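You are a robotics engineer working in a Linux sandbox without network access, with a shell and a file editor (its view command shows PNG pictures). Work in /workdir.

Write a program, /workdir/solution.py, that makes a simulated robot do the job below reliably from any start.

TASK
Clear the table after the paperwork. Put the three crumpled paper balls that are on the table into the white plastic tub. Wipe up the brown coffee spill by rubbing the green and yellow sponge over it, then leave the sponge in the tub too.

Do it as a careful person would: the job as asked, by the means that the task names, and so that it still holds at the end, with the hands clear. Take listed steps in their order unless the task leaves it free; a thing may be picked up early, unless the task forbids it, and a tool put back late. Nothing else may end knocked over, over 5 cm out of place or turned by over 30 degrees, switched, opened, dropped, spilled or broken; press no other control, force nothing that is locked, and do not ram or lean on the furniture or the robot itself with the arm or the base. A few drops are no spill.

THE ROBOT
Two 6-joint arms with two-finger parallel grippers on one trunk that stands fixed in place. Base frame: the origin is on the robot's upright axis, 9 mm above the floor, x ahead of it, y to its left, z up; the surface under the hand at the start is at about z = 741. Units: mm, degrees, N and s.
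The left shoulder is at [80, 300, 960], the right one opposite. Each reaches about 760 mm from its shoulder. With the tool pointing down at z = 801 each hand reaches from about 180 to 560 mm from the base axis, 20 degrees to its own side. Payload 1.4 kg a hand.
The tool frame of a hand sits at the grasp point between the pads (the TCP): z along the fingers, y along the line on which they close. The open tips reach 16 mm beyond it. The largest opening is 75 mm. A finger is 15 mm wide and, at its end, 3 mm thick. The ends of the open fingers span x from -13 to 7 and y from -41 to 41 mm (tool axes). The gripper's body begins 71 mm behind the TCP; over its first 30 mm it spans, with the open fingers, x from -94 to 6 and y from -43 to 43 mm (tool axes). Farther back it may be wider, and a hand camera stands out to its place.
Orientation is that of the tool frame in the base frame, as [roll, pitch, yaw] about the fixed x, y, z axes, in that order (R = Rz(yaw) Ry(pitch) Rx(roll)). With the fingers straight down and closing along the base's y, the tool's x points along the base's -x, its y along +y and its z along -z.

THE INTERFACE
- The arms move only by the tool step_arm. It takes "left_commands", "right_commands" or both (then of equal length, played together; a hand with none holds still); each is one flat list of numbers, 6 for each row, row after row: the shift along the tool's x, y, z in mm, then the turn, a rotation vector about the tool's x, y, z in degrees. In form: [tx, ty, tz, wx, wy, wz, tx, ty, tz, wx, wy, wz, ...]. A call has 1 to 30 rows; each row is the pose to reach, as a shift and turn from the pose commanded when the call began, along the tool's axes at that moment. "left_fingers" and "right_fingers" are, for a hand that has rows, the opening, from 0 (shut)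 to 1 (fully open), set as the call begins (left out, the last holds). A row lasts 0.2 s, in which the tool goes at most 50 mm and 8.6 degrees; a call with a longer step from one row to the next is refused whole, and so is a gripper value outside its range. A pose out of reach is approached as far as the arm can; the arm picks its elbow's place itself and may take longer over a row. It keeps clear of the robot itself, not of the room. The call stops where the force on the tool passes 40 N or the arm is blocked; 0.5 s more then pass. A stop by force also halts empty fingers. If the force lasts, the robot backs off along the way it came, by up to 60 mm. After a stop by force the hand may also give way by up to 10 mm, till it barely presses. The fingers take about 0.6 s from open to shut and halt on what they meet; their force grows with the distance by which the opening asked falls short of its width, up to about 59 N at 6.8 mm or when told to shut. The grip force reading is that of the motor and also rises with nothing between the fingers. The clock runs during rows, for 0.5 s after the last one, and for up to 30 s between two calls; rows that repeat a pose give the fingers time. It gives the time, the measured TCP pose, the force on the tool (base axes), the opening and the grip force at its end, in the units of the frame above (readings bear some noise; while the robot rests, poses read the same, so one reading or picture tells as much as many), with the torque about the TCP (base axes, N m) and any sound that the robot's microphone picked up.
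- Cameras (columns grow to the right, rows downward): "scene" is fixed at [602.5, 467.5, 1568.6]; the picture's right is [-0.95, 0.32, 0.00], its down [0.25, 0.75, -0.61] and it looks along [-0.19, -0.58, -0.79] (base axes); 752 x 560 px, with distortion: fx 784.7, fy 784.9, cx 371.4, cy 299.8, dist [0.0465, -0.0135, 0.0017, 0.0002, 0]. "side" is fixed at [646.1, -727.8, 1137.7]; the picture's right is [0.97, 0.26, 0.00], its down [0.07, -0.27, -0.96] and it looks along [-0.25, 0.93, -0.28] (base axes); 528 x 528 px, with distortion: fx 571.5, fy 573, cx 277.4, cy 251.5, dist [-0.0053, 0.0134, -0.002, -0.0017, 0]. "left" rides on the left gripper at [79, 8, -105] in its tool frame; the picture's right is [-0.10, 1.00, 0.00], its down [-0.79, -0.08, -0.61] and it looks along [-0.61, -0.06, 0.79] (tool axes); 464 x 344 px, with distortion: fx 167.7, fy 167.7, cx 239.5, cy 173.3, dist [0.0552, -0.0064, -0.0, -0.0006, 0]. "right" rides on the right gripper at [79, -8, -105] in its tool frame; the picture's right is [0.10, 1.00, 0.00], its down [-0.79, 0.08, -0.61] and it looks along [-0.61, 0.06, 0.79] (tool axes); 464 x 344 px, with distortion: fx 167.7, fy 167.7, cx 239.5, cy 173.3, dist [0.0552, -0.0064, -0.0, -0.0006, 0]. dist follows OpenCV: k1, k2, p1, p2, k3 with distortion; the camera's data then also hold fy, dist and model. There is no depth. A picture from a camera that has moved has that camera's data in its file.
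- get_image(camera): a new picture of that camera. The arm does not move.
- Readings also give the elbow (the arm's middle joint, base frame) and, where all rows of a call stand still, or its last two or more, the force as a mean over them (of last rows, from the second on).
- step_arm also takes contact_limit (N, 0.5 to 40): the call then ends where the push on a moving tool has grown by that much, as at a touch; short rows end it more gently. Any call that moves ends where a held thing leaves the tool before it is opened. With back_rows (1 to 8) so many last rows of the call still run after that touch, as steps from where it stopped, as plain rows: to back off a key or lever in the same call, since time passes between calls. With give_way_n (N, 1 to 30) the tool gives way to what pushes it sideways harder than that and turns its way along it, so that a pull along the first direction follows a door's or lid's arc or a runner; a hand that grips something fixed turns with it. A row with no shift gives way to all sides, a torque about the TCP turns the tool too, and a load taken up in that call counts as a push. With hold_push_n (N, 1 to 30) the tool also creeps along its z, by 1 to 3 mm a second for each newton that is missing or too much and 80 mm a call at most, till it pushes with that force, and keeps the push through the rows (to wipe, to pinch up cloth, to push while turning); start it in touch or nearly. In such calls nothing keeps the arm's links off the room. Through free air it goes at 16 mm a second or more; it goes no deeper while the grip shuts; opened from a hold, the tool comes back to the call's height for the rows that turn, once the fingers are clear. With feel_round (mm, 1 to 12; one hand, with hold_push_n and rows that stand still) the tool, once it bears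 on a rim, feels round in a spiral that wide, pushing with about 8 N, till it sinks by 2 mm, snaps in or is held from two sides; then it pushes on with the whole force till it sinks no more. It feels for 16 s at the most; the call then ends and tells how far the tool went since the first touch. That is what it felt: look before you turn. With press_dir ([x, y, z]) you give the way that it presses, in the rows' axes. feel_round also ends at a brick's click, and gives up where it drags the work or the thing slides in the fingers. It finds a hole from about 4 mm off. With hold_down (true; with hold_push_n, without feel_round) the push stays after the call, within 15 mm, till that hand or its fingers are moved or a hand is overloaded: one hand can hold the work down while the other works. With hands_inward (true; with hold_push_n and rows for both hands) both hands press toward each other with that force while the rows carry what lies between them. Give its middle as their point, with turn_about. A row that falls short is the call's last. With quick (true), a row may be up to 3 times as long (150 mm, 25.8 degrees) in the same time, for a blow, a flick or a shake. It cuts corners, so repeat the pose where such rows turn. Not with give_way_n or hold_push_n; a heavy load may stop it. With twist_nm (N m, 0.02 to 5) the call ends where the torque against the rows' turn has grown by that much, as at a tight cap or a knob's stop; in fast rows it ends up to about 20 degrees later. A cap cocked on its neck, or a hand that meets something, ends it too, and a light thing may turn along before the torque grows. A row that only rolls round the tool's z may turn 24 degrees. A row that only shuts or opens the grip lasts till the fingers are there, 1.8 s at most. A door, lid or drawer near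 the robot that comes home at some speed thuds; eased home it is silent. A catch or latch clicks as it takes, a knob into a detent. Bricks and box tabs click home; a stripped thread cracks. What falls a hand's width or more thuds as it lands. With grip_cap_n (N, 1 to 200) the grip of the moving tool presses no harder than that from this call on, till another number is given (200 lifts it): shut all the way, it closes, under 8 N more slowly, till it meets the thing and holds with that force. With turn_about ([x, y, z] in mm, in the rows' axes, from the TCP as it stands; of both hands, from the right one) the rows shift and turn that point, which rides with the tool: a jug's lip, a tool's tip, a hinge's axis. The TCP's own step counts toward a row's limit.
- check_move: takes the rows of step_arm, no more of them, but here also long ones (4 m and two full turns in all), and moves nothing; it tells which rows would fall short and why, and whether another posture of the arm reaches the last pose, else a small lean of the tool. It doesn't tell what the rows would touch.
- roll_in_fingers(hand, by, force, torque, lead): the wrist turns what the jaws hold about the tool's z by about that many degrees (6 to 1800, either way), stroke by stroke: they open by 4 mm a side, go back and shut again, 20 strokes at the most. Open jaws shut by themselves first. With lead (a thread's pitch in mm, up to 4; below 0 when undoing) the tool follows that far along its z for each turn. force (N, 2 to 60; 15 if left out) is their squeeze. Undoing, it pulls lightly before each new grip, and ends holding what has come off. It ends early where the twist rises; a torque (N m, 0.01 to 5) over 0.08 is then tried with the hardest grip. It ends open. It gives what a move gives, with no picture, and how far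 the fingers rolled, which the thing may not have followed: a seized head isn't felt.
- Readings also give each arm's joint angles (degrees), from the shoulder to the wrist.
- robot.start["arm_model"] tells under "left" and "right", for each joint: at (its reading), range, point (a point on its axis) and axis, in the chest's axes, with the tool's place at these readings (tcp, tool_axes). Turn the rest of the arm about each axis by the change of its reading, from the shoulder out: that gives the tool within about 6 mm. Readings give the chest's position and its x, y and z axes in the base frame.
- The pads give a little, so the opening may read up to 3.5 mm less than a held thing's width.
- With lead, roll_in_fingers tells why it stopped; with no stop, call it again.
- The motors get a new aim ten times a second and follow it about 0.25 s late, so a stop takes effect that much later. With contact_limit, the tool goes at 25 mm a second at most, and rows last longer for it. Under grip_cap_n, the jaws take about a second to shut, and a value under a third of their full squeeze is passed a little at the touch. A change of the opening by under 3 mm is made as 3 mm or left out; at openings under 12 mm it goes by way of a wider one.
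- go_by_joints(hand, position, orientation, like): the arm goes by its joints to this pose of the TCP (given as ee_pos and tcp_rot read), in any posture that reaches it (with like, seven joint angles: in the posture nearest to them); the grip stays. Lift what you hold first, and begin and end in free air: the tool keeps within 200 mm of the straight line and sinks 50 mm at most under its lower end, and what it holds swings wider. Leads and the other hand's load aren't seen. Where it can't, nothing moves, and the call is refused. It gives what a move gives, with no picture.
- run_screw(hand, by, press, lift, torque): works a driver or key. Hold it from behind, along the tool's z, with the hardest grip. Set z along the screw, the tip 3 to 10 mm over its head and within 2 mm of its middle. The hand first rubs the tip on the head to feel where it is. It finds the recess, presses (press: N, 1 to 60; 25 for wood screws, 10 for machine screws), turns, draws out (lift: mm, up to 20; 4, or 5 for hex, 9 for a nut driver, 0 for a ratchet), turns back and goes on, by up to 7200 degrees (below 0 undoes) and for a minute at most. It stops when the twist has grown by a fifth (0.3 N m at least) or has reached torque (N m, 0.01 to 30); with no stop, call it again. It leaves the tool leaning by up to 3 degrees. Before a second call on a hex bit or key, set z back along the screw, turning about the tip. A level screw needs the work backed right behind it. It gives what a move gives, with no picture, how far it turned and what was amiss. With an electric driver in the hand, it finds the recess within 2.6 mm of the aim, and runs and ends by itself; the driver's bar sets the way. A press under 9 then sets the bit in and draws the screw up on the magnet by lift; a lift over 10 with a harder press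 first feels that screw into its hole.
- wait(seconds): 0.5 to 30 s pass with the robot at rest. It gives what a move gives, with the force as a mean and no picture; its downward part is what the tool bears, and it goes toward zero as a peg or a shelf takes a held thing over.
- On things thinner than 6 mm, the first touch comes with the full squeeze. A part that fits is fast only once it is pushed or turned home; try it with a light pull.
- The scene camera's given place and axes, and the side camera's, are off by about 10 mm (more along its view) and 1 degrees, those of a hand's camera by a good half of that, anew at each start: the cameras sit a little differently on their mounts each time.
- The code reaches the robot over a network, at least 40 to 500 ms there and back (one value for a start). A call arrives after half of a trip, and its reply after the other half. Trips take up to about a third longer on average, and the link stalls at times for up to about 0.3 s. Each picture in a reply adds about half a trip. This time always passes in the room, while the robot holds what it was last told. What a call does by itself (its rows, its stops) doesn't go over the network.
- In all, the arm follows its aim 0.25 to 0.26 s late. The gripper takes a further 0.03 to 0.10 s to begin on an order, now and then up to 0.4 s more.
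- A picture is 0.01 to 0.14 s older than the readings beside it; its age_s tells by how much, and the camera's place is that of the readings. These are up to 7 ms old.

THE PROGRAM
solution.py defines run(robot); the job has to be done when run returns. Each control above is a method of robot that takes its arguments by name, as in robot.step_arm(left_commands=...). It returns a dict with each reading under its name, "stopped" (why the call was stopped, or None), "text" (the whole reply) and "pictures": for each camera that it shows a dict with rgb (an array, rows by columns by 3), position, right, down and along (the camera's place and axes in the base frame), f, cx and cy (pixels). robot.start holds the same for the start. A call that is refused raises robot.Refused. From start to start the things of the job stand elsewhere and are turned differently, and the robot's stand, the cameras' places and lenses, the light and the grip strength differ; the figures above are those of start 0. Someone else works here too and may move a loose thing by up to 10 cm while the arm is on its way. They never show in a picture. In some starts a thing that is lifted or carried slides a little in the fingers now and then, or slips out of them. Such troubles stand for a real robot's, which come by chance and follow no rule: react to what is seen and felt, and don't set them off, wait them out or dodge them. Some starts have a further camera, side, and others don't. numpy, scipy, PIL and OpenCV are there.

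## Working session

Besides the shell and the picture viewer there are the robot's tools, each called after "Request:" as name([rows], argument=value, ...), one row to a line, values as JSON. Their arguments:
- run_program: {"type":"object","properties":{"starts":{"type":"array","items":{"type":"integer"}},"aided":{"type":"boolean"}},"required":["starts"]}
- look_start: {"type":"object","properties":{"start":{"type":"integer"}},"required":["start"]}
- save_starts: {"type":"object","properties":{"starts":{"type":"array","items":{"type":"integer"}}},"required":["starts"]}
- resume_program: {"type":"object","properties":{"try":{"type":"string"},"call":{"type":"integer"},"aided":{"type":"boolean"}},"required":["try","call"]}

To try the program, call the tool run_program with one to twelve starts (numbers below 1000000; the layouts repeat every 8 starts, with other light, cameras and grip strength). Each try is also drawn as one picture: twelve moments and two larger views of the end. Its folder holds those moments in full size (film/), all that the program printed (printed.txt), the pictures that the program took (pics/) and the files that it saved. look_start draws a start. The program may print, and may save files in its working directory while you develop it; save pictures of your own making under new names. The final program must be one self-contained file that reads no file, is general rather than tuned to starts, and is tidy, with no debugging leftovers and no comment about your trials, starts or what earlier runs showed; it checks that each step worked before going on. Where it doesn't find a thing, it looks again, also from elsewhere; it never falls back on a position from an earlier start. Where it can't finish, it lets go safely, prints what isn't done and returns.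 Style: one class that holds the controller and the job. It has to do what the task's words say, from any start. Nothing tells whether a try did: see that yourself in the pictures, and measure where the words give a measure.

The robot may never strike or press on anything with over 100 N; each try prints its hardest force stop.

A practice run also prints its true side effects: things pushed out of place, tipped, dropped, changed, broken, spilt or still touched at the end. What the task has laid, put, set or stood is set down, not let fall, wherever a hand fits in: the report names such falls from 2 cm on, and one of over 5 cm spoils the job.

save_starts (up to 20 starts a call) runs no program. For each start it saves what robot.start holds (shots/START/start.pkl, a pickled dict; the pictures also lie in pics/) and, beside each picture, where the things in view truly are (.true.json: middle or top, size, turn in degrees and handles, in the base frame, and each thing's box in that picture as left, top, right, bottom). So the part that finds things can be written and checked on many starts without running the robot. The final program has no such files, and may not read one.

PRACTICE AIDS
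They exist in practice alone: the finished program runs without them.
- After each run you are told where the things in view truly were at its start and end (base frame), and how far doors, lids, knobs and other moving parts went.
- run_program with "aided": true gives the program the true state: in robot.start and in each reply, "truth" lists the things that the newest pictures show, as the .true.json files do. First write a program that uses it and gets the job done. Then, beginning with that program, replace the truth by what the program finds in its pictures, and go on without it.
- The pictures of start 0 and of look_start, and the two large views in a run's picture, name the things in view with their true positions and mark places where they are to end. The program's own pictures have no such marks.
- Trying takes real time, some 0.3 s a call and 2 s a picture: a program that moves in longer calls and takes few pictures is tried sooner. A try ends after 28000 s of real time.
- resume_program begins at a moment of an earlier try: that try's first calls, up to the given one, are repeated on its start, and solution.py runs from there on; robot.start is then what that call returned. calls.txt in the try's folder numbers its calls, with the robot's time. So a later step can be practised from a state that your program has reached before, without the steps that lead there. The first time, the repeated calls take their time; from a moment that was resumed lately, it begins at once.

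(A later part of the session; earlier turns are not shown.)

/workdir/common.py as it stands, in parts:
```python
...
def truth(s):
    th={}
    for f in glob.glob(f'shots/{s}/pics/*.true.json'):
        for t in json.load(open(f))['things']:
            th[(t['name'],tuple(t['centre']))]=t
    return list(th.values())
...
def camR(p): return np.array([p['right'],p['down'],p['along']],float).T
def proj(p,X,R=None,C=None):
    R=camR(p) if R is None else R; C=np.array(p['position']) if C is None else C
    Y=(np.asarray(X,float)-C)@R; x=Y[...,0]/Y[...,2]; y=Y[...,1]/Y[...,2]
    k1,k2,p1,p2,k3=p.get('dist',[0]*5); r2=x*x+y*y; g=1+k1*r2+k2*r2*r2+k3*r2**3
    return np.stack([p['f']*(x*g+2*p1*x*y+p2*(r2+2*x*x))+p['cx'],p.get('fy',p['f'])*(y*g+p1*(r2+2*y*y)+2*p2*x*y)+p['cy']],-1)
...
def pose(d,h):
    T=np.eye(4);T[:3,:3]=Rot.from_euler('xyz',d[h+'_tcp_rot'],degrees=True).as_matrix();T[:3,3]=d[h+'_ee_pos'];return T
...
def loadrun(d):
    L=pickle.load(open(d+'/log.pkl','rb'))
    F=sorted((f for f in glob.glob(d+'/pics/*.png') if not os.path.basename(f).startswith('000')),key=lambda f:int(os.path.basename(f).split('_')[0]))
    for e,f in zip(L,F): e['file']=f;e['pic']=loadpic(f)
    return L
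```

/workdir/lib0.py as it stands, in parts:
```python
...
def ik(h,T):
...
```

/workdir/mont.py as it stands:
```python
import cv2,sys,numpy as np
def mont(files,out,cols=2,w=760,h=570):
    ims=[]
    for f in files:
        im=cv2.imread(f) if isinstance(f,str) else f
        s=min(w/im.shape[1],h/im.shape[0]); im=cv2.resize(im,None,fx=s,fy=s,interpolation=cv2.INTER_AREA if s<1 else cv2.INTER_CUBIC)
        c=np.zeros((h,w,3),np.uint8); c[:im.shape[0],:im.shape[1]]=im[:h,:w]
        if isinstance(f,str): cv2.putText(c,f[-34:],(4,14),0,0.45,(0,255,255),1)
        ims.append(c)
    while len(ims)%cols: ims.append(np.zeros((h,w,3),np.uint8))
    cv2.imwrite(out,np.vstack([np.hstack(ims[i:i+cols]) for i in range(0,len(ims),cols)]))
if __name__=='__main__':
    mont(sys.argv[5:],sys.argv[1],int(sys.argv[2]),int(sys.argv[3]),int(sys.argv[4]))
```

Request:
run_program(starts=[1,2,3,4,5,34], aided=true)

```text
start 1: the program ran to its end; ended at 62 s after 38 calls; force stops 0; side effects: sponge was laid on the spill, not wiped over it; picture: runs/006_start1/film.png
truly, at the start (base frame, mm): paper ball middle [654.0, -5.0, 761.0], turned -13.0 degrees; white tub middle [402.0, 252.0, 791.0], turned -173.0 degrees; paper ball middle [578.0, 18.0, 762.0], turned -176.0 degrees; paper ball middle [743.0, 232.0, 761.0], turned 147.0 degrees; sponge middle [458.0, 92.0, 757.0]; third printed page middle [391.0, -479.0, 741.0], its own corners [[479.0, -290.0, 741.0], [264.0, -313.0, 741.0], [302.0, -667.0, 745.0], [517.0, -644.0, 743.0]], 100% lying open; second printed page middle [393.0, -480.0, 742.0], its own corners [[483.0, -292.0, 742.0], [268.0, -313.0, 742.0], [303.0, -667.0, 745.0], [518.0, -647.0, 743.0]], 100% lying open; first printed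 page middle [392.0, -481.0, 742.0], its own corners [[482.0, -293.0, 742.0], [267.0, -315.0, 742.0], [303.0, -669.0, 746.0], [518.0, -647.0, 744.0]], 100% lying open; eraser middle [601.0, 340.0, 747.0], turned -153.0 degrees; cardboard tray middle [671.0, -420.0, 766.0], turned -173.0 degrees; stapler arm middle [665.0, -143.0, 781.0], turned to -0.0 degrees (shut 0.0, open 5.0); staple carrier middle [665.0, -144.0, 769.0], turned to -0.0 degrees (shut 0.0, open 10.0); stapler middle [665.0, -144.0, 749.0], turned -174.0 degrees; staple magazine middle [664.0, -127.0, 765.0], slid to 0.0 (shut 0.0, open 60.0); loose job slip middle [477.0, 623.0, 742.0], its own corners [[436.0, 672.0, 741.0], [445.0, 568.0, 741.0], [518.0, 574.0, 741.0], [510.0, 678.0, 741.0]], 100% lying open; marker pen middle [757.0, 384.0, 750.0], turned -158.0 degrees
truly, at the end (base frame, mm): paper ball middle [654.0, -5.0, 761.0], turned -13.0 degrees; white tub middle [402.0, 252.0, 791.0], turned -173.0 degrees; paper ball middle [578.0, 18.0, 762.0], turned -176.0 degrees; paper ball middle [743.0, 232.0, 761.0], turned 147.0 degrees; sponge middle [458.0, 92.0, 757.0]; third printed page middle [391.0, -479.0, 741.0], its own corners [[479.0, -290.0, 741.0], [264.0, -313.0, 741.0], [302.0, -667.0, 745.0], [517.0, -644.0, 743.0]], 100% lying open; first printed page middle [392.0, -481.0, 742.0], its own corners [[482.0, -293.0, 742.0], [267.0, -315.0, 742.0], [303.0, -669.0, 746.0], [518.0, -647.0, 744.0]], 100% lying open; second printed page middle [393.0, -480.0, 742.0], its own corners [[483.0, -292.0, 742.0], [268.0, -313.0, 742.0], [303.0, -667.0, 745.0], [518.0, -647.0, 743.0]], 100% lying open
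truly, parts that move: stapler arm turns from 0 (shut) to 5 (open) degrees: -0 at the start, -0 to -0 on the way, -0 at the end; staple carrier turns from 0 (shut) to 10 (open) degrees: -0 at the start, -0 to -0 on the way, -0 at the end; staple magazine slides from 0 (shut) to 60 (open) mm: 0 at the start, 0 to 0 on the way, 0 at the end
[]

start 2: the program ran to its end; ended at 72 s after 38 calls; force stops 0; side effects: sponge was laid on the spill, not wiped over it; picture: runs/006_start2/film.png
truly, at the start (base frame, mm): paper ball middle [530.0, -46.0, 762.0], turned 120.0 degrees; white tub middle [354.0, 214.0, 792.0], turned -174.0 degrees; paper ball middle [569.0, 178.0, 763.0], turned -92.0 degrees; paper ball middle [574.0, 101.0, 762.0], turned -98.0 degrees; sponge middle [289.0, -77.0, 758.0]; eraser middle [554.0, 299.0, 748.0], turned -154.0 degrees; stapler arm middle [611.0, -185.0, 782.0], turned to -0.0 degrees (shut 0.0, open 5.0); staple carrier middle [611.0, -186.0, 770.0], turned to -0.0 degrees (shut 0.0, open 10.0); third printed page middle [331.0, -516.0, 742.0], its own corners [[422.0, -329.0, 742.0], [207.0, -349.0, 742.0], [240.0, -703.0, 745.0], [455.0, -684.0, 743.0]], 100% lying open; second printed page middle [333.0, -518.0, 742.0], its own corners [[427.0, -332.0, 742.0], [211.0, -349.0, 742.0], [240.0, -704.0, 746.0], [456.0, -686.0, 744.0]], 100% lying open; first printed page middle [333.0, -519.0, 743.0], its own corners [[425.0, -332.0, 743.0], [210.0, -351.0, 743.0], [240.0, -706.0, 746.0], [456.0, -687.0, 744.0]], 100% lying open; staple magazine middle [609.0, -169.0, 766.0], slid to 0.0 (shut 0.0, open 60.0); stapler middle [611.0, -186.0, 750.0], turned -175.0 degrees; cardboard tray middle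 [612.0, -462.0, 767.0], turned -174.0 degrees; loose job slip middle [435.0, 584.0, 742.0], its own corners [[394.0, 634.0, 742.0], [401.0, 529.0, 742.0], [475.0, 534.0, 742.0], [468.0, 639.0, 742.0]], 100% lying open; marker pen middle [710.0, 340.0, 751.0], turned -159.0 degrees
truly, at the end (base frame, mm): paper ball middle [530.0, -46.0, 762.0], turned 120.0 degrees; white tub middle [354.0, 214.0, 792.0], turned -174.0 degrees; paper ball middle [569.0, 178.0, 763.0], turned -92.0 degrees; paper ball middle [574.0, 101.0, 762.0], turned -98.0 degrees; sponge middle [289.0, -77.0, 758.0]; third printed page middle [331.0, -516.0, 742.0], its own corners [[422.0, -329.0, 742.0], [207.0, -349.0, 742.0], [240.0, -703.0, 745.0], [455.0, -684.0, 743.0]], 100% lying open; first printed page middle [333.0, -519.0, 743.0], its own corners [[425.0, -332.0, 743.0], [210.0, -351.0, 743.0], [240.0, -706.0, 746.0], [456.0, -687.0, 744.0]], 100% lying open; second printed page middle [333.0, -518.0, 742.0], its own corners [[427.0, -332.0, 742.0], [211.0, -349.0, 742.0], [240.0, -704.0, 746.0], [456.0, -686.0, 744.0]], 100% lying open
truly, parts that move: stapler arm turns from 0 (shut) to 5 (open) degrees: -0 at the start, -0 to -0 on the way, -0 at the end; staple carrier turns from 0 (shut) to 10 (open) degrees: -0 at the start, -0 to -0 on the way, -0 at the end; staple magazine slides from 0 (shut) to 60 (open) mm: 0 at the start, 0 to 0 on the way, 0 at the end; punch lever turns from 0 (shut) to 17 (open) degrees: -0 at the start, -0 to -0 on the way, -0 at the end; punch pins slides from 0 (shut) to 9 (open) mm: -0 at the start, -0 to -0 on the way, -0 at the end
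[]

start 3: the program ran to its end; ended at 63 s after 38 calls; force stops 0; side effects: sponge was laid on the spill, not wiped over it; picture: runs/006_start3/film.png
truly, at the start (base frame, mm): paper ball middle [670.0, -48.0, 772.0], turned -117.0 degrees; white tub middle [344.0, 187.0, 802.0], turned -178.0 degrees; paper ball middle [452.0, 15.0, 773.0], turned -16.0 degrees; paper ball middle [686.0, 76.0, 772.0], turned 67.0 degrees; sponge middle [260.0, 17.0, 768.0]; eraser middle [549.0, 259.0, 758.0], turned -158.0 degrees; stapler arm middle [575.0, -228.0, 792.0], turned to -0.0 degrees (shut 0.0, open 5.0); staple carrier middle [575.0, -229.0, 780.0], turned to -0.0 degrees (shut 0.0, open 10.0); staple magazine middle [574.0, -212.0, 776.0], slid to 0.0 (shut 0.0, open 60.0); stapler middle [575.0, -229.0, 760.0], turned -178.0 degrees; loose job slip middle [448.0, 551.0, 753.0], its own corners [[411.0, 604.0, 752.0], [411.0, 499.0, 752.0], [485.0, 499.0, 752.0], [485.0, 604.0, 752.0]], 100% lying open; cardboard tray middle [558.0, -504.0, 777.0], turned -178.0 degrees; third printed page middle [274.0, -540.0, 752.0], its own corners [[377.0, -359.0, 752.0], [161.0, -365.0, 752.0], [171.0, -721.0, 756.0], [387.0, -715.0, 754.0]], 100% lying open; second printed page middle [276.0, -542.0, 753.0], its own corners [[381.0, -362.0, 753.0], [165.0, -366.0, 753.0], [172.0, -721.0, 756.0], [387.0, -718.0, 754.0]], 100% lying open; first printed page middle [275.0, -543.0, 753.0], its own corners [[379.0, -363.0, 753.0], [164.0, -367.0, 753.0], [172.0, -723.0, 757.0], [387.0, -718.0, 755.0]], 100% lying open; marker pen middle [708.0, 290.0, 761.0], turned -163.0 degrees
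truly, at the end (base frame, mm): paper ball middle [670.0, -48.0, 772.0], turned -117.0 degrees; white tub middle [344.0, 187.0, 802.0], turned -178.0 degrees; paper ball middle [452.0, 15.0, 773.0], turned -16.0 degrees; paper ball middle [686.0, 76.0, 772.0], turned 67.0 degrees; sponge middle [260.0, 17.0, 768.0]; third printed page middle [274.0, -540.0, 752.0], its own corners [[377.0, -359.0, 752.0], [161.0, -365.0, 752.0], [171.0, -721.0, 756.0], [387.0, -715.0, 754.0]], 100% lying open; first printed page middle [275.0, -543.0, 753.0], its own corners [[379.0, -363.0, 753.0], [164.0, -367.0, 753.0], [172.0, -723.0, 757.0], [387.0, -718.0, 755.0]], 100% lying open; second printed page middle [276.0, -542.0, 753.0], its own corners [[381.0, -362.0, 753.0], [165.0, -366.0, 753.0], [172.0, -721.0, 756.0], [387.0, -718.0, 754.0]], 100% lying open; loose job slip middle [448.0, 551.0, 753.0], its own corners [[411.0, 604.0, 752.0], [411.0, 499.0, 752.0], [485.0, 499.0, 752.0], [485.0, 604.0, 752.0]], 100% lying open
truly, parts that move: stapler arm turns from 0 (shut) to 5 (open) degrees: -0 at the start, -0 to -0 on the way, -0 at the end; staple carrier turns from 0 (shut) to 10 (open) degrees: -0 at the start, -0 to -0 on the way, -0 at the end; staple magazine slides from 0 (shut) to 60 (open) mm: 0 at the start, 0 to 0 on the way, 0 at the end; punch lever turns from 0 (shut) to 17 (open) degrees: -0 at the start, -0 to -0 on the way, -0 at the end
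[]

start 4: the program ran to its end; ended at 61 s after 38 calls; force stops 0; side effects: sponge was laid on the spill, not wiped over it; picture: runs/006_start4/film.png
truly, at the start (base frame, mm): paper ball middle [316.0, -602.0, 765.0], turned 66.0 degrees; white tub middle [440.0, -201.0, 794.0], turned 141.0 degrees; paper ball middle [388.0, -433.0, 765.0], turned -2.0 degrees; paper ball middle [680.0, -457.0, 764.0], turned 121.0 degrees; sponge middle [228.0, -294.0, 761.0]; stapler arm middle [341.0, -665.0, 784.0], turned to -0.0 degrees (shut 0.0, open 5.0); staple carrier middle [340.0, -666.0, 772.0], turned to -0.0 degrees (shut 0.0, open 10.0); staple magazine middle [351.0, -653.0, 768.0], slid to 0.0 (shut 0.0, open 60.0); stapler middle [340.0, -666.0, 752.0], turned 140.0 degrees; cardboard tray middle [146.0, -863.0, 769.0], turned 141.0 degrees; second printed page middle [-90.0, -705.0, 745.0], its own corners [[107.0, -639.0, 745.0], [-58.0, -499.0, 745.0], [-288.0, -771.0, 748.0], [-123.0, -911.0, 747.0]], 100% lying open; third printed page middle [-91.0, -702.0, 745.0], its own corners [[105.0, -634.0, 745.0], [-61.0, -496.0, 745.0], [-288.0, -771.0, 748.0], [-122.0, -908.0, 746.0]], 100% lying open; first printed page middle [-92.0, -705.0, 745.0], its own corners [[105.0, -638.0, 745.0], [-61.0, -500.0, 745.0], [-289.0, -773.0, 749.0], [-123.0, -911.0, 747.0]], 100% lying open
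truly, at the end (base frame, mm): paper ball middle [316.0, -602.0, 765.0], turned 66.0 degrees; white tub middle [440.0, -201.0, 794.0], turned 141.0 degrees; paper ball middle [388.0, -433.0, 765.0], turned -2.0 degrees; paper ball middle [680.0, -457.0, 764.0], turned 121.0 degrees; sponge middle [228.0, -294.0, 761.0]; stapler arm middle [341.0, -665.0, 784.0], turned to -0.0 degrees (shut 0.0, open 5.0); staple carrier middle [340.0, -666.0, 772.0], turned to -0.0 degrees (shut 0.0, open 10.0); third printed page middle [-91.0, -702.0, 745.0], its own corners [[105.0, -634.0, 745.0], [-61.0, -496.0, 745.0], [-288.0, -771.0, 748.0], [-122.0, -908.0, 746.0]], 100% lying open; second printed page middle [-90.0, -705.0, 745.0], its own corners [[107.0, -639.0, 745.0], [-58.0, -499.0, 745.0], [-288.0, -771.0, 748.0], [-123.0, -911.0, 747.0]], 100% lying open; staple magazine middle [351.0, -653.0, 768.0], slid to 0.0 (shut 0.0, open 60.0); first printed page middle [-92.0, -705.0, 745.0], its own corners [[105.0, -638.0, 745.0], [-61.0, -500.0, 745.0], [-289.0, -773.0, 749.0], [-123.0, -911.0, 747.0]], 100% lying open; stapler middle [340.0, -666.0, 752.0], turned 140.0 degrees
truly, parts that move: stapler arm turns from 0 (shut) to 5 (open) degrees: -0 at the start, -0 to -0 on the way, -0 at the end; staple carrier turns from 0 (shut) to 10 (open) degrees: -0 at the start, -0 to -0 on the way, -0 at the end; staple magazine slides from 0 (shut) to 60 (open) mm: 0 at the start, 0 to 0 on the way, 0 at the end
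[]

start 5: the program ran to its end; ended at 72 s after 38 calls; force stops 0; side effects: sponge was laid on the spill, not wiped over it; picture: runs/006_start5/film.png
truly, at the start (base frame, mm): paper ball middle [488.0, -185.0, 763.0], turned -138.0 degrees; white tub middle [333.0, 55.0, 793.0], turned -177.0 degrees; paper ball middle [440.0, -76.0, 763.0], turned -110.0 degrees; paper ball middle [575.0, 65.0, 762.0], turned -175.0 degrees; sponge middle [244.0, -144.0, 759.0]; loose job slip middle [432.0, 421.0, 743.0], its own corners [[394.0, 473.0, 743.0], [396.0, 368.0, 743.0], [470.0, 370.0, 743.0], [468.0, 475.0, 743.0]], 100% lying open; stapler arm middle [571.0, -355.0, 782.0], turned to -0.0 degrees (shut 0.0, open 5.0); staple magazine middle [571.0, -339.0, 767.0], slid to 0.0 (shut 0.0, open 60.0); staple carrier middle [571.0, -356.0, 770.0], turned to -0.0 degrees (shut 0.0, open 10.0); stapler middle [572.0, -356.0, 751.0], turned -177.0 degrees; slip pad middle [535.0, 457.0, 747.0], turned -82.0 degrees; eraser middle [537.0, 132.0, 748.0], turned -157.0 degrees; rubber stamp middle [410.0, 550.0, 782.0], turned -97.0 degrees; punch lever middle [738.0, 327.0, 798.0], turned to -0.0 degrees (shut 0.0, open 17.0); marker pen middle [696.0, 165.0, 752.0], turned -162.0 degrees; punch pins middle [748.0, 328.0, 776.0], slid to -0.0 (shut 0.0, open 9.0)
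truly, at the end (base frame, mm): paper ball middle [488.0, -185.0, 763.0], turned -138.0 degrees; white tub middle [333.0, 55.0, 793.0], turned -177.0 degrees; paper ball middle [440.0, -76.0, 763.0], turned -110.0 degrees; paper ball middle [575.0, 65.0, 762.0], turned -175.0 degrees; sponge middle [244.0, -144.0, 759.0]; third printed page middle [276.0, -673.0, 743.0], its own corners [[376.0, -490.0, 743.0], [160.0, -500.0, 743.0], [176.0, -855.0, 746.0], [392.0, -846.0, 744.0]], 100% lying open; second printed page middle [279.0, -674.0, 743.0], its own corners [[380.0, -493.0, 743.0], [165.0, -500.0, 743.0], [177.0, -856.0, 747.0], [393.0, -848.0, 745.0]], 100% lying open; first printed page middle [278.0, -675.0, 743.0], its own corners [[379.0, -493.0, 743.0], [163.0, -502.0, 743.0], [177.0, -857.0, 747.0], [393.0, -849.0, 745.0]], 100% lying open; rubber stamp middle [410.0, 550.0, 782.0], turned -97.0 degrees; loose job slip middle [432.0, 421.0, 743.0], its own corners [[394.0, 473.0, 743.0], [396.0, 368.0, 743.0], [470.0, 370.0, 743.0], [468.0, 475.0, 743.0]], 100% lying open; ink pad middle [374.0, 658.0, 750.0], turned -85.0 degrees
truly, parts that move: stapler arm turns from 0 (shut) to 5 (open) degrees: -0 at the start, -0 to -0 on the way, -0 at the end; staple magazine slides from 0 (shut) to 60 (open) mm: 0 at the start, 0 to 0 on the way, 0 at the end; staple carrier turns from 0 (shut) to 10 (open) degrees: -0 at the start, -0 to -0 on the way, -0 at the end; punch lever turns from 0 (shut) to 17 (open) degrees: -0 at the start, -0 to -0 on the way, -0 at the end; punch pins slides from 0 (shut) to 9 (open) mm: -0 at the start, -0 to -0 on the way, -0 at the end; ink pad lid turns from 0 (shut) to 178 (open) degrees: 178 at the start, 178 to 178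 on the way, 178 at the end
[]

start 34: the program ran to its end; ended at 68 s after 38 calls; force stops 0; side effects: sponge was laid on the spill, not wiped over it; picture: runs/006_start34/film.png
truly, at the start (base frame, mm): paper ball middle [689.0, -131.0, 772.0], turned 120.0 degrees; white tub middle [513.0, 129.0, 802.0], turned -174.0 degrees; paper ball middle [728.0, 94.0, 773.0], turned -92.0 degrees; paper ball middle [734.0, 16.0, 772.0], turned -98.0 degrees; sponge middle [448.0, -162.0, 768.0]; loose job slip middle [594.0, 499.0, 753.0], its own corners [[554.0, 549.0, 752.0], [560.0, 444.0, 752.0], [634.0, 449.0, 752.0], [627.0, 554.0, 752.0]], 100% lying open; third printed page middle [490.0, -601.0, 752.0], its own corners [[581.0, -414.0, 752.0], [366.0, -434.0, 752.0], [399.0, -788.0, 756.0], [614.0, -768.0, 754.0]], 100% lying open; second printed page middle [493.0, -602.0, 753.0], its own corners [[586.0, -416.0, 753.0], [370.0, -434.0, 753.0], [400.0, -788.0, 756.0], [615.0, -771.0, 754.0]], 100% lying open; first printed page middle [492.0, -604.0, 753.0], its own corners [[584.0, -417.0, 753.0], [369.0, -436.0, 753.0], [400.0, -790.0, 757.0], [615.0, -772.0, 755.0]], 100% lying open; eraser middle [713.0, 215.0, 758.0], turned -154.0 degrees; stapler arm middle [770.0, -270.0, 792.0], turned to -0.0 degrees (shut 0.0, open 5.0); rubber stamp middle [566.0, 627.0, 791.0], turned -94.0 degrees; staple carrier middle [770.0, -271.0, 780.0], turned to -0.0 degrees (shut 0.0, open 10.0); staple magazine middle [769.0, -254.0, 776.0], slid to 0.0 (shut 0.0, open 60.0); stapler middle [770.0, -271.0, 760.0], turned -175.0 degrees; slip pad middle [696.0, 540.0, 756.0], turned -79.0 degrees
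truly, at the end (base frame, mm): paper ball middle [689.0, -131.0, 772.0], turned 120.0 degrees; white tub middle [513.0, 129.0, 802.0], turned -174.0 degrees; paper ball middle [728.0, 94.0, 773.0], turned -92.0 degrees; paper ball middle [734.0, 16.0, 772.0], turned -98.0 degrees; sponge middle [448.0, -162.0, 768.0]
truly, parts that move: stapler arm turns from 0 (shut) to 5 (open) degrees: -0 at the start, -0 to -0 on the way, -0 at the end; staple carrier turns from 0 (shut) to 10 (open) degrees: -0 at the start, -0 to -0 on the way, -0 at the end; staple magazine slides from 0 (shut) to 60 (open) mm: 0 at the start, 0 to 0 on the way, 0 at the end
[]
```

```bash
cd /workdir
cat > t4.py <<'E'
from common import *
from lib0 import ik
from scipy.ndimage import map_coordinates
from mont import mont
import sys
np.set_printoptions(precision=1,suppress=True,linewidth=200)
def outline(a,b,r,step=8):
    P=[];N=[]
    for k in range(4):
        ha,hb=(a,b) if k%2==0 else (b,a);R=Rot.from_euler('z',90*k,degrees=True).as_matrix()[:2,:2]
        for y in np.arange(-hb+r,hb-r,step): P.append(R@[ha,y]);N.append(R@[1,0])
        for t in np.arange(0,np.pi/2,step/r): n=np.array([np.cos(t),np.sin(t)]);P.append(R@([ha-r,hb-r]+r*n));N.append(R@n)
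    return np.c_[P,np.zeros(len(P))],np.c_[N,np.zeros(len(P))]
P0,N0=outline(135,85,42)
def fit(e,tub,T):
    p=e['pic'];Rz=Rot.from_euler('z',tub['yaw'],degrees=True)
    P=Rz.apply(P0)+tub['centre']+[0,0,50];N=Rz.apply(N0)
    im=cv2.GaussianBlur(p['rgb'][...,2].astype(np.float32),(0,0),.7)
    R0,C0=camR(p),p['position'];piv=pose(e['read'],e['cam'])[:3,3] if e['cam'] in('left','right') else C0
    def cam(x):
        Q=Rot.from_rotvec(x[3:],degrees=True).as_matrix();return Q@R0,piv+Q@(C0-piv)+x[:3]
    S=lambda u:map_coordinates(im,[u[...,1],u[...,0]],order=1,mode='nearest')
    best=max((np.clip(S(proj(p,P-8*N,*cam(x)))-S(proj(p,P+8*N,*cam(x))),-30,70).mean(),tuple(x)) for x in [np.array([0,0,0,a,b,c]) for a in range(-8,9,2) for b in range(-8,9,2) for c in range(-8,9,2)])
    x=np.array(best[1],float)
    B=np.array([t['centre'] for t in T if t['name']=='paper ball'])
    for rng in(8,5,3,3,2):
        u=proj(p,P,*cam(x));t=proj(p,P+np.cross([0,0,1],N),*cam(x))-u;n=np.c_[t[:,1],-t[:,0]];n/=np.linalg.norm(n,axis=1)[:,None];n*=np.sign(((proj(p,P+N,*cam(x))-u)*n).sum(1))[:,None]
        s=np.arange(-rng,rng+.1,.25);U=u[:,None]+s[None,:,None]*n[:,None];g=S(U-n[:,None])-S(U+n[:,None]);k=g.argmax(1);w=g.max(1)>20;tg=u+s[k][:,None]*n
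        r=least_squares(lambda x:np.r_[x[:3]/8,x[3:]/4,(((proj(p,P,*cam(x))-tg)*n).sum(1)*w)/.5],x,loss='cauchy');x=r.x
    inl=((np.abs(r.fun[6:])<2)&w).mean()
    v=p['rgb'][...,::-1].copy()
    for q in np.r_[proj(p,P,*cam(x)),proj(p,B,*cam(x))]: cv2.circle(v,tuple(np.round(q).astype(int).tolist()),1,(0,0,255),-1)
    return x,inl,np.sqrt(np.diag(np.linalg.inv(r.jac.T@r.jac+1e-6*np.eye(6)))),v
if __name__=='__main__':
  for d in sys.argv[1:]:
    s=int(d.split('start')[1]);T=truth(s);tub=[t for t in T if t['name']=='white tub'][0];print(d);V=[]
    for e in loadrun(d):
        if e['tag']: continue
        x,inl,sd,v=fit(e,tub,T);V.append(v)
        if e['cam'] in('left','right'):
            M=pose(e['read'],e['cam']);q=ik(e['cam'],M);A=M[:3,:3]
            if inl>.7: print(e['cam'][0],q.round().astype(int),'tool t',A.T@x[:3],'w',A.T@x[3:],round(inl,2))
    mont(V,f'v/f{s}.png',4,464,344)
E
python3 t4.py runs/006_start{2,3,5}
```

```text
runs/006_start2
r [35  5 76 84  0  0] tool t [-8.4  9.6  3.1] w [-0.3  1.5  4.7] 0.84
r [76  5 74 84  0  0] tool t [-2.9  1.3  9.8] w [-0.5  2.5  5. ] 0.84
r [60 10 60 84  0  0] tool t [-4.4  4.3  8.5] w [-0.8  2.4  4.5] 0.98
r [60 30 55 80  0  0] tool t [-2.7  2.   3.5] w [-0.4  2.9  4.5] 0.81
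r [60 26 64 84  0 70] tool t [-2.9  9.   5.9] w [-2.6  0.9  5.2] 0.85
r [ 60   1 104  46   0   0] tool t [-1.   2.9  6.8] w [-0.5  2.3  4.3] 0.79
l [-16  26  65  84   0  70] tool t [  8.7   2.1 -10.4] w [ 1.2 -3.9  0.8] 0.73
l [-16  25  65  84   0 -70] tool t [  3.6   2.8 -15.4] w [-3.2  1.1  0.7] 0.9
runs/006_start3
r [35  4 75 84  0 -1] tool t [ 2.   0.2 -1.2] w [ 1.   4.8 -4. ] 0.77
r [74  5 75 84  0  0] tool t [  8.6 -12.7   5.3] w [ 0.9  5.7 -3.8] 0.85
r [60 10 59 85  0  0] tool t [ 8.3 -7.4  6.4] w [ 0.6  5.4 -4.5] 0.98
r [60 29 56 80  0  0] tool t [ 8.7 -9.8  3. ] w [ 0.6  5.4 -4.2] 0.78
r [60 25 65 83  0 70] tool t [14.6 -1.   1. ] w [-5.2  2.5 -3.9] 0.73
r [ 60  25  65  84   0 -70] tool t [ -5.7 -10.6   8.3] w [ 3.9  0.8 -3.7] 0.77
r [ 60   0 105  46   0   0] tool t [ 11.7 -12.4   3.9] w [ 0.3  5.6 -4.9] 0.85
l [-22  25  65  84   0 -70] tool t [ 0.5  2.1 -1.4] w [-0.1  0.7  2.8] 0.86
runs/006_start5
r [27  5 75 84  0  0] tool t [ 13.4 -15.4  20.5] w [-3.4  0.7 -4.3] 0.81
r [67  5 75 84  0  0] tool t [ 3.6 -7.2 13.7] w [-0.5  3.1 -5.5] 0.93
r [53  9 60 84  0  0] tool t [ 3.5 -3.6 13.3] w [-0.8  2.9 -5.9] 0.92
r [53 29 56 80  0  0] tool t [ 3.2 -5.  12.2] w [-0.7  2.9 -5.7] 0.81
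r [53 26 64 84  0 70] tool t [ 2.3 -0.6 11.9] w [-3.1  1.2 -5.3] 0.79
r [ 53  25  65  84   0 -70] tool t [-4.9 -8.2 13.1] w [ 1.2  1.5 -5.4] 0.78
r [ 53   1 104  46   0   0] tool t [ 6.  -5.1 14. ] w [-0.7  2.9 -5.9] 0.92
l [-67   5  75  84   0   0] tool t [ 7.  -9.5 -3.7] w [-0.5 -1.8  0.2] 0.71
l [-27   6  74  84   0   0] tool t [  4.6 -13.   -7.5] w [-1.2 -0.9  0.2] 0.83
l [-42  25  65  84   0  70] tool t [ 7.8 -7.1 -4.8] w [ 1.2 -0.7 -0.1] 0.8
l [-42  25  65  84   0 -70] tool t [ 0.3 -6.3 -5.1] w [-1.4  0.4  0. ] 0.84
```

```bash
cd /workdir; cat > t5.py <<'E'
from t4 import *
from lib0 import fk,frame
POLY=np.array([(7,62,-52),(7,49.5,-22),(7,43.5,0),(7,40.5,15),(6,37.5,16),(-6,37.5,16),(-21,38,-3),(-38,39,-26),(-60,40,-39)],float)
def model():
    P=[];D=[]
    for s in(1,-1):
        Q=(POLY*[1,s,1])[::s]
        for a,b in zip(Q,Q[1:]):
            n=max(2,int(np.linalg.norm(b-a)/3))
            for t in (np.arange(n)+.5)/n: P.append(a+t*(b-a));D.append((b-a)/np.linalg.norm(b-a))
    return np.array(P),np.array(D)
FP,FD=model()
def mountfit(E):
    p=E[0]['pic'];M=pose(E[0]['read'],E[0]['cam']);R0=M[:3,:3].T@camR(p);C0=M[:3,:3].T@(p['position']-M[:3,3])
    A=np.array([e['pic']['rgb'][...,0] for e in E],np.float32);im=cv2.GaussianBlur(np.log(A+8).mean(0),(0,0),.7)
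    S=lambda u:map_coordinates(im,[u[...,1],u[...,0]],order=1,mode='nearest')
    cam=lambda x:(Rot.from_rotvec(x[3:],degrees=True).as_matrix()@R0,C0+x[:3])
    x=np.zeros(6)
    for rng in(16,8,4,3):
        u=proj(p,FP,*cam(x));t=proj(p,FP+FD,*cam(x))-u;n=np.c_[-t[:,1],t[:,0]];n/=np.linalg.norm(n,axis=1)[:,None]
        s=np.arange(-rng,rng+.1,.25);U=u[:,None]+s[None,:,None]*n[:,None];g=S(U+n[:,None])-S(U-n[:,None]);k=g.argmax(1);w=g.max(1)>.1;tg=u+s[k][:,None]*n
        r=least_squares(lambda x:np.r_[x[:3]/6,x[3:]/.4,(((proj(p,FP,*cam(x))-tg)*n).sum(1)*w)/1.5],x,loss='cauchy');x=r.x
    v=cv2.resize(cv2.cvtColor(np.clip((im-2.5)*100,0,255).astype(np.uint8),8),None,fx=2,fy=2)
    for q in proj(p,FP,*cam(x)): cv2.circle(v,tuple(np.round(2*q+.5).astype(int).tolist()),1,(0,0,255),-1)
    return x,r.fun[6:]*1.5,v[260:580,100:800],C0
if __name__=='__main__':
  V=[];RS=[];X=[]
  for d in sorted(glob.glob('runs/00[56]*')):
    L=loadrun(d)
    for h in('right','left'):
        x,res,v,C0=mountfit([e for e in L if e['cam']==h]);V.append(v);RS.append(res);print(d,h,x,np.median(abs(res)).round(2),C0);X.append(x)
  print(np.median(RS,0));print(np.mean(X,0))
  mont(V[:6],'v/a.png',2,700,320)
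E
python3 t5.py
```

```text
runs/005_start0 right [ 2.7  2.   2.4 -0.2  0.5  0. ] 0.27 [  79.3   -6.9 -105.4]
runs/005_start0 left [-1.2 -0.7 -3.8 -0.1  0.7  0.1] 0.43 [  79.2    7.7 -104. ]
runs/006_start1 right [-4.1 -2.2  1.6 -0.2  0.7  0.2] 0.28 [  80.    -7.1 -105. ]
runs/006_start1 left [-2.9 -4.9  2.5  0.4  0.2 -0.2] 0.27 [  79.4    7.4 -103.8]
runs/006_start2 right [-3.2  1.2  4.5 -0.5  0.5  0.1] 0.49 [  79.8   -6.9 -105.2]
runs/006_start2 left [ 7.8  2.2 -9.6 -0.2  0.   0.1] 0.25 [  79.4    7.5 -104.4]
runs/006_start3 right [ 4.5  1.6 -3.5 -0.3  0.2  0.1] 0.26 [  78.9   -6.7 -105.2]
runs/006_start3 left [ 2.9  2.3 -0.6 -0.2  0.6 -0. ] 0.25 [  79.3    7.3 -104.1]
runs/006_start34 right [-3.8 -1.7 11.1  0.   1.1  0.2] 0.44 [  79.6   -6.8 -105.3]
runs/006_start34 left [-9.8 -0.8  5.4 -0.1  0.7  0. ] 0.29 [  79.6    7.3 -104.3]
runs/006_start4 right [ 2.7 -4.4 -6.   0.2  0.2 -0.1] 0.26 [  79.7   -6.7 -105.2]
runs/006_start4 left [-4.7  3.6  7.6  0.2  0.2 -0.1] 0.26 [  79.1    6.9 -104.1]
runs/006_start5 right [-0.2  2.4  7.7 -0.1  0.6 -0. ] 0.29 [  79.5   -6.8 -105.2]
runs/006_start5 left [ 5.6 -5.2 -4.8  0.1  0.6 -0. ] 0.26 [  79.2    7.2 -103.8]
[ 0.3 -0.1 -0.4 -0.3 -0.3 -0.3 -0.5 -0.4 -0.4 -0.3 -0.   0.2  0.7  1.   1.2  0.9  0.5  0.4  0.3  0.2  0.2  0.2 -1.  -1.3  0.   0.   0.2  0.5  0.8  0.6  0.5  0.4  0.2  0.1  0.   0.2  0.  -0.  -0.2
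 -0.3 -0.4 -0.2 -0.3 -0.5 -0.6 -0.5 -0.3  0.   0.2  0.5  0.3  0.5  0.7  0.6  0.5  0.4  0.5  0.4  0.2 -0.2 -0.5 -0.5 -0.5 -0.4 -0.3 -0.2 -0.2 -0.1 -0.2 -0.1 -0.  -0.   0.   0.   0.4  0.5  0.5  0.6
  0.3  0.3  0.2  0.5 -1.2 -1.2 -0.   0.   0.2  0.2  0.3  0.5  1.   1.2  1.2  0.7  0.4 -0.  -0.3 -0.3 -0.5 -0.2 -0.3 -0.3 -0.2 -0.2  0.   0.5]
[-0.3 -0.3  1.  -0.1  0.5  0. ]
```

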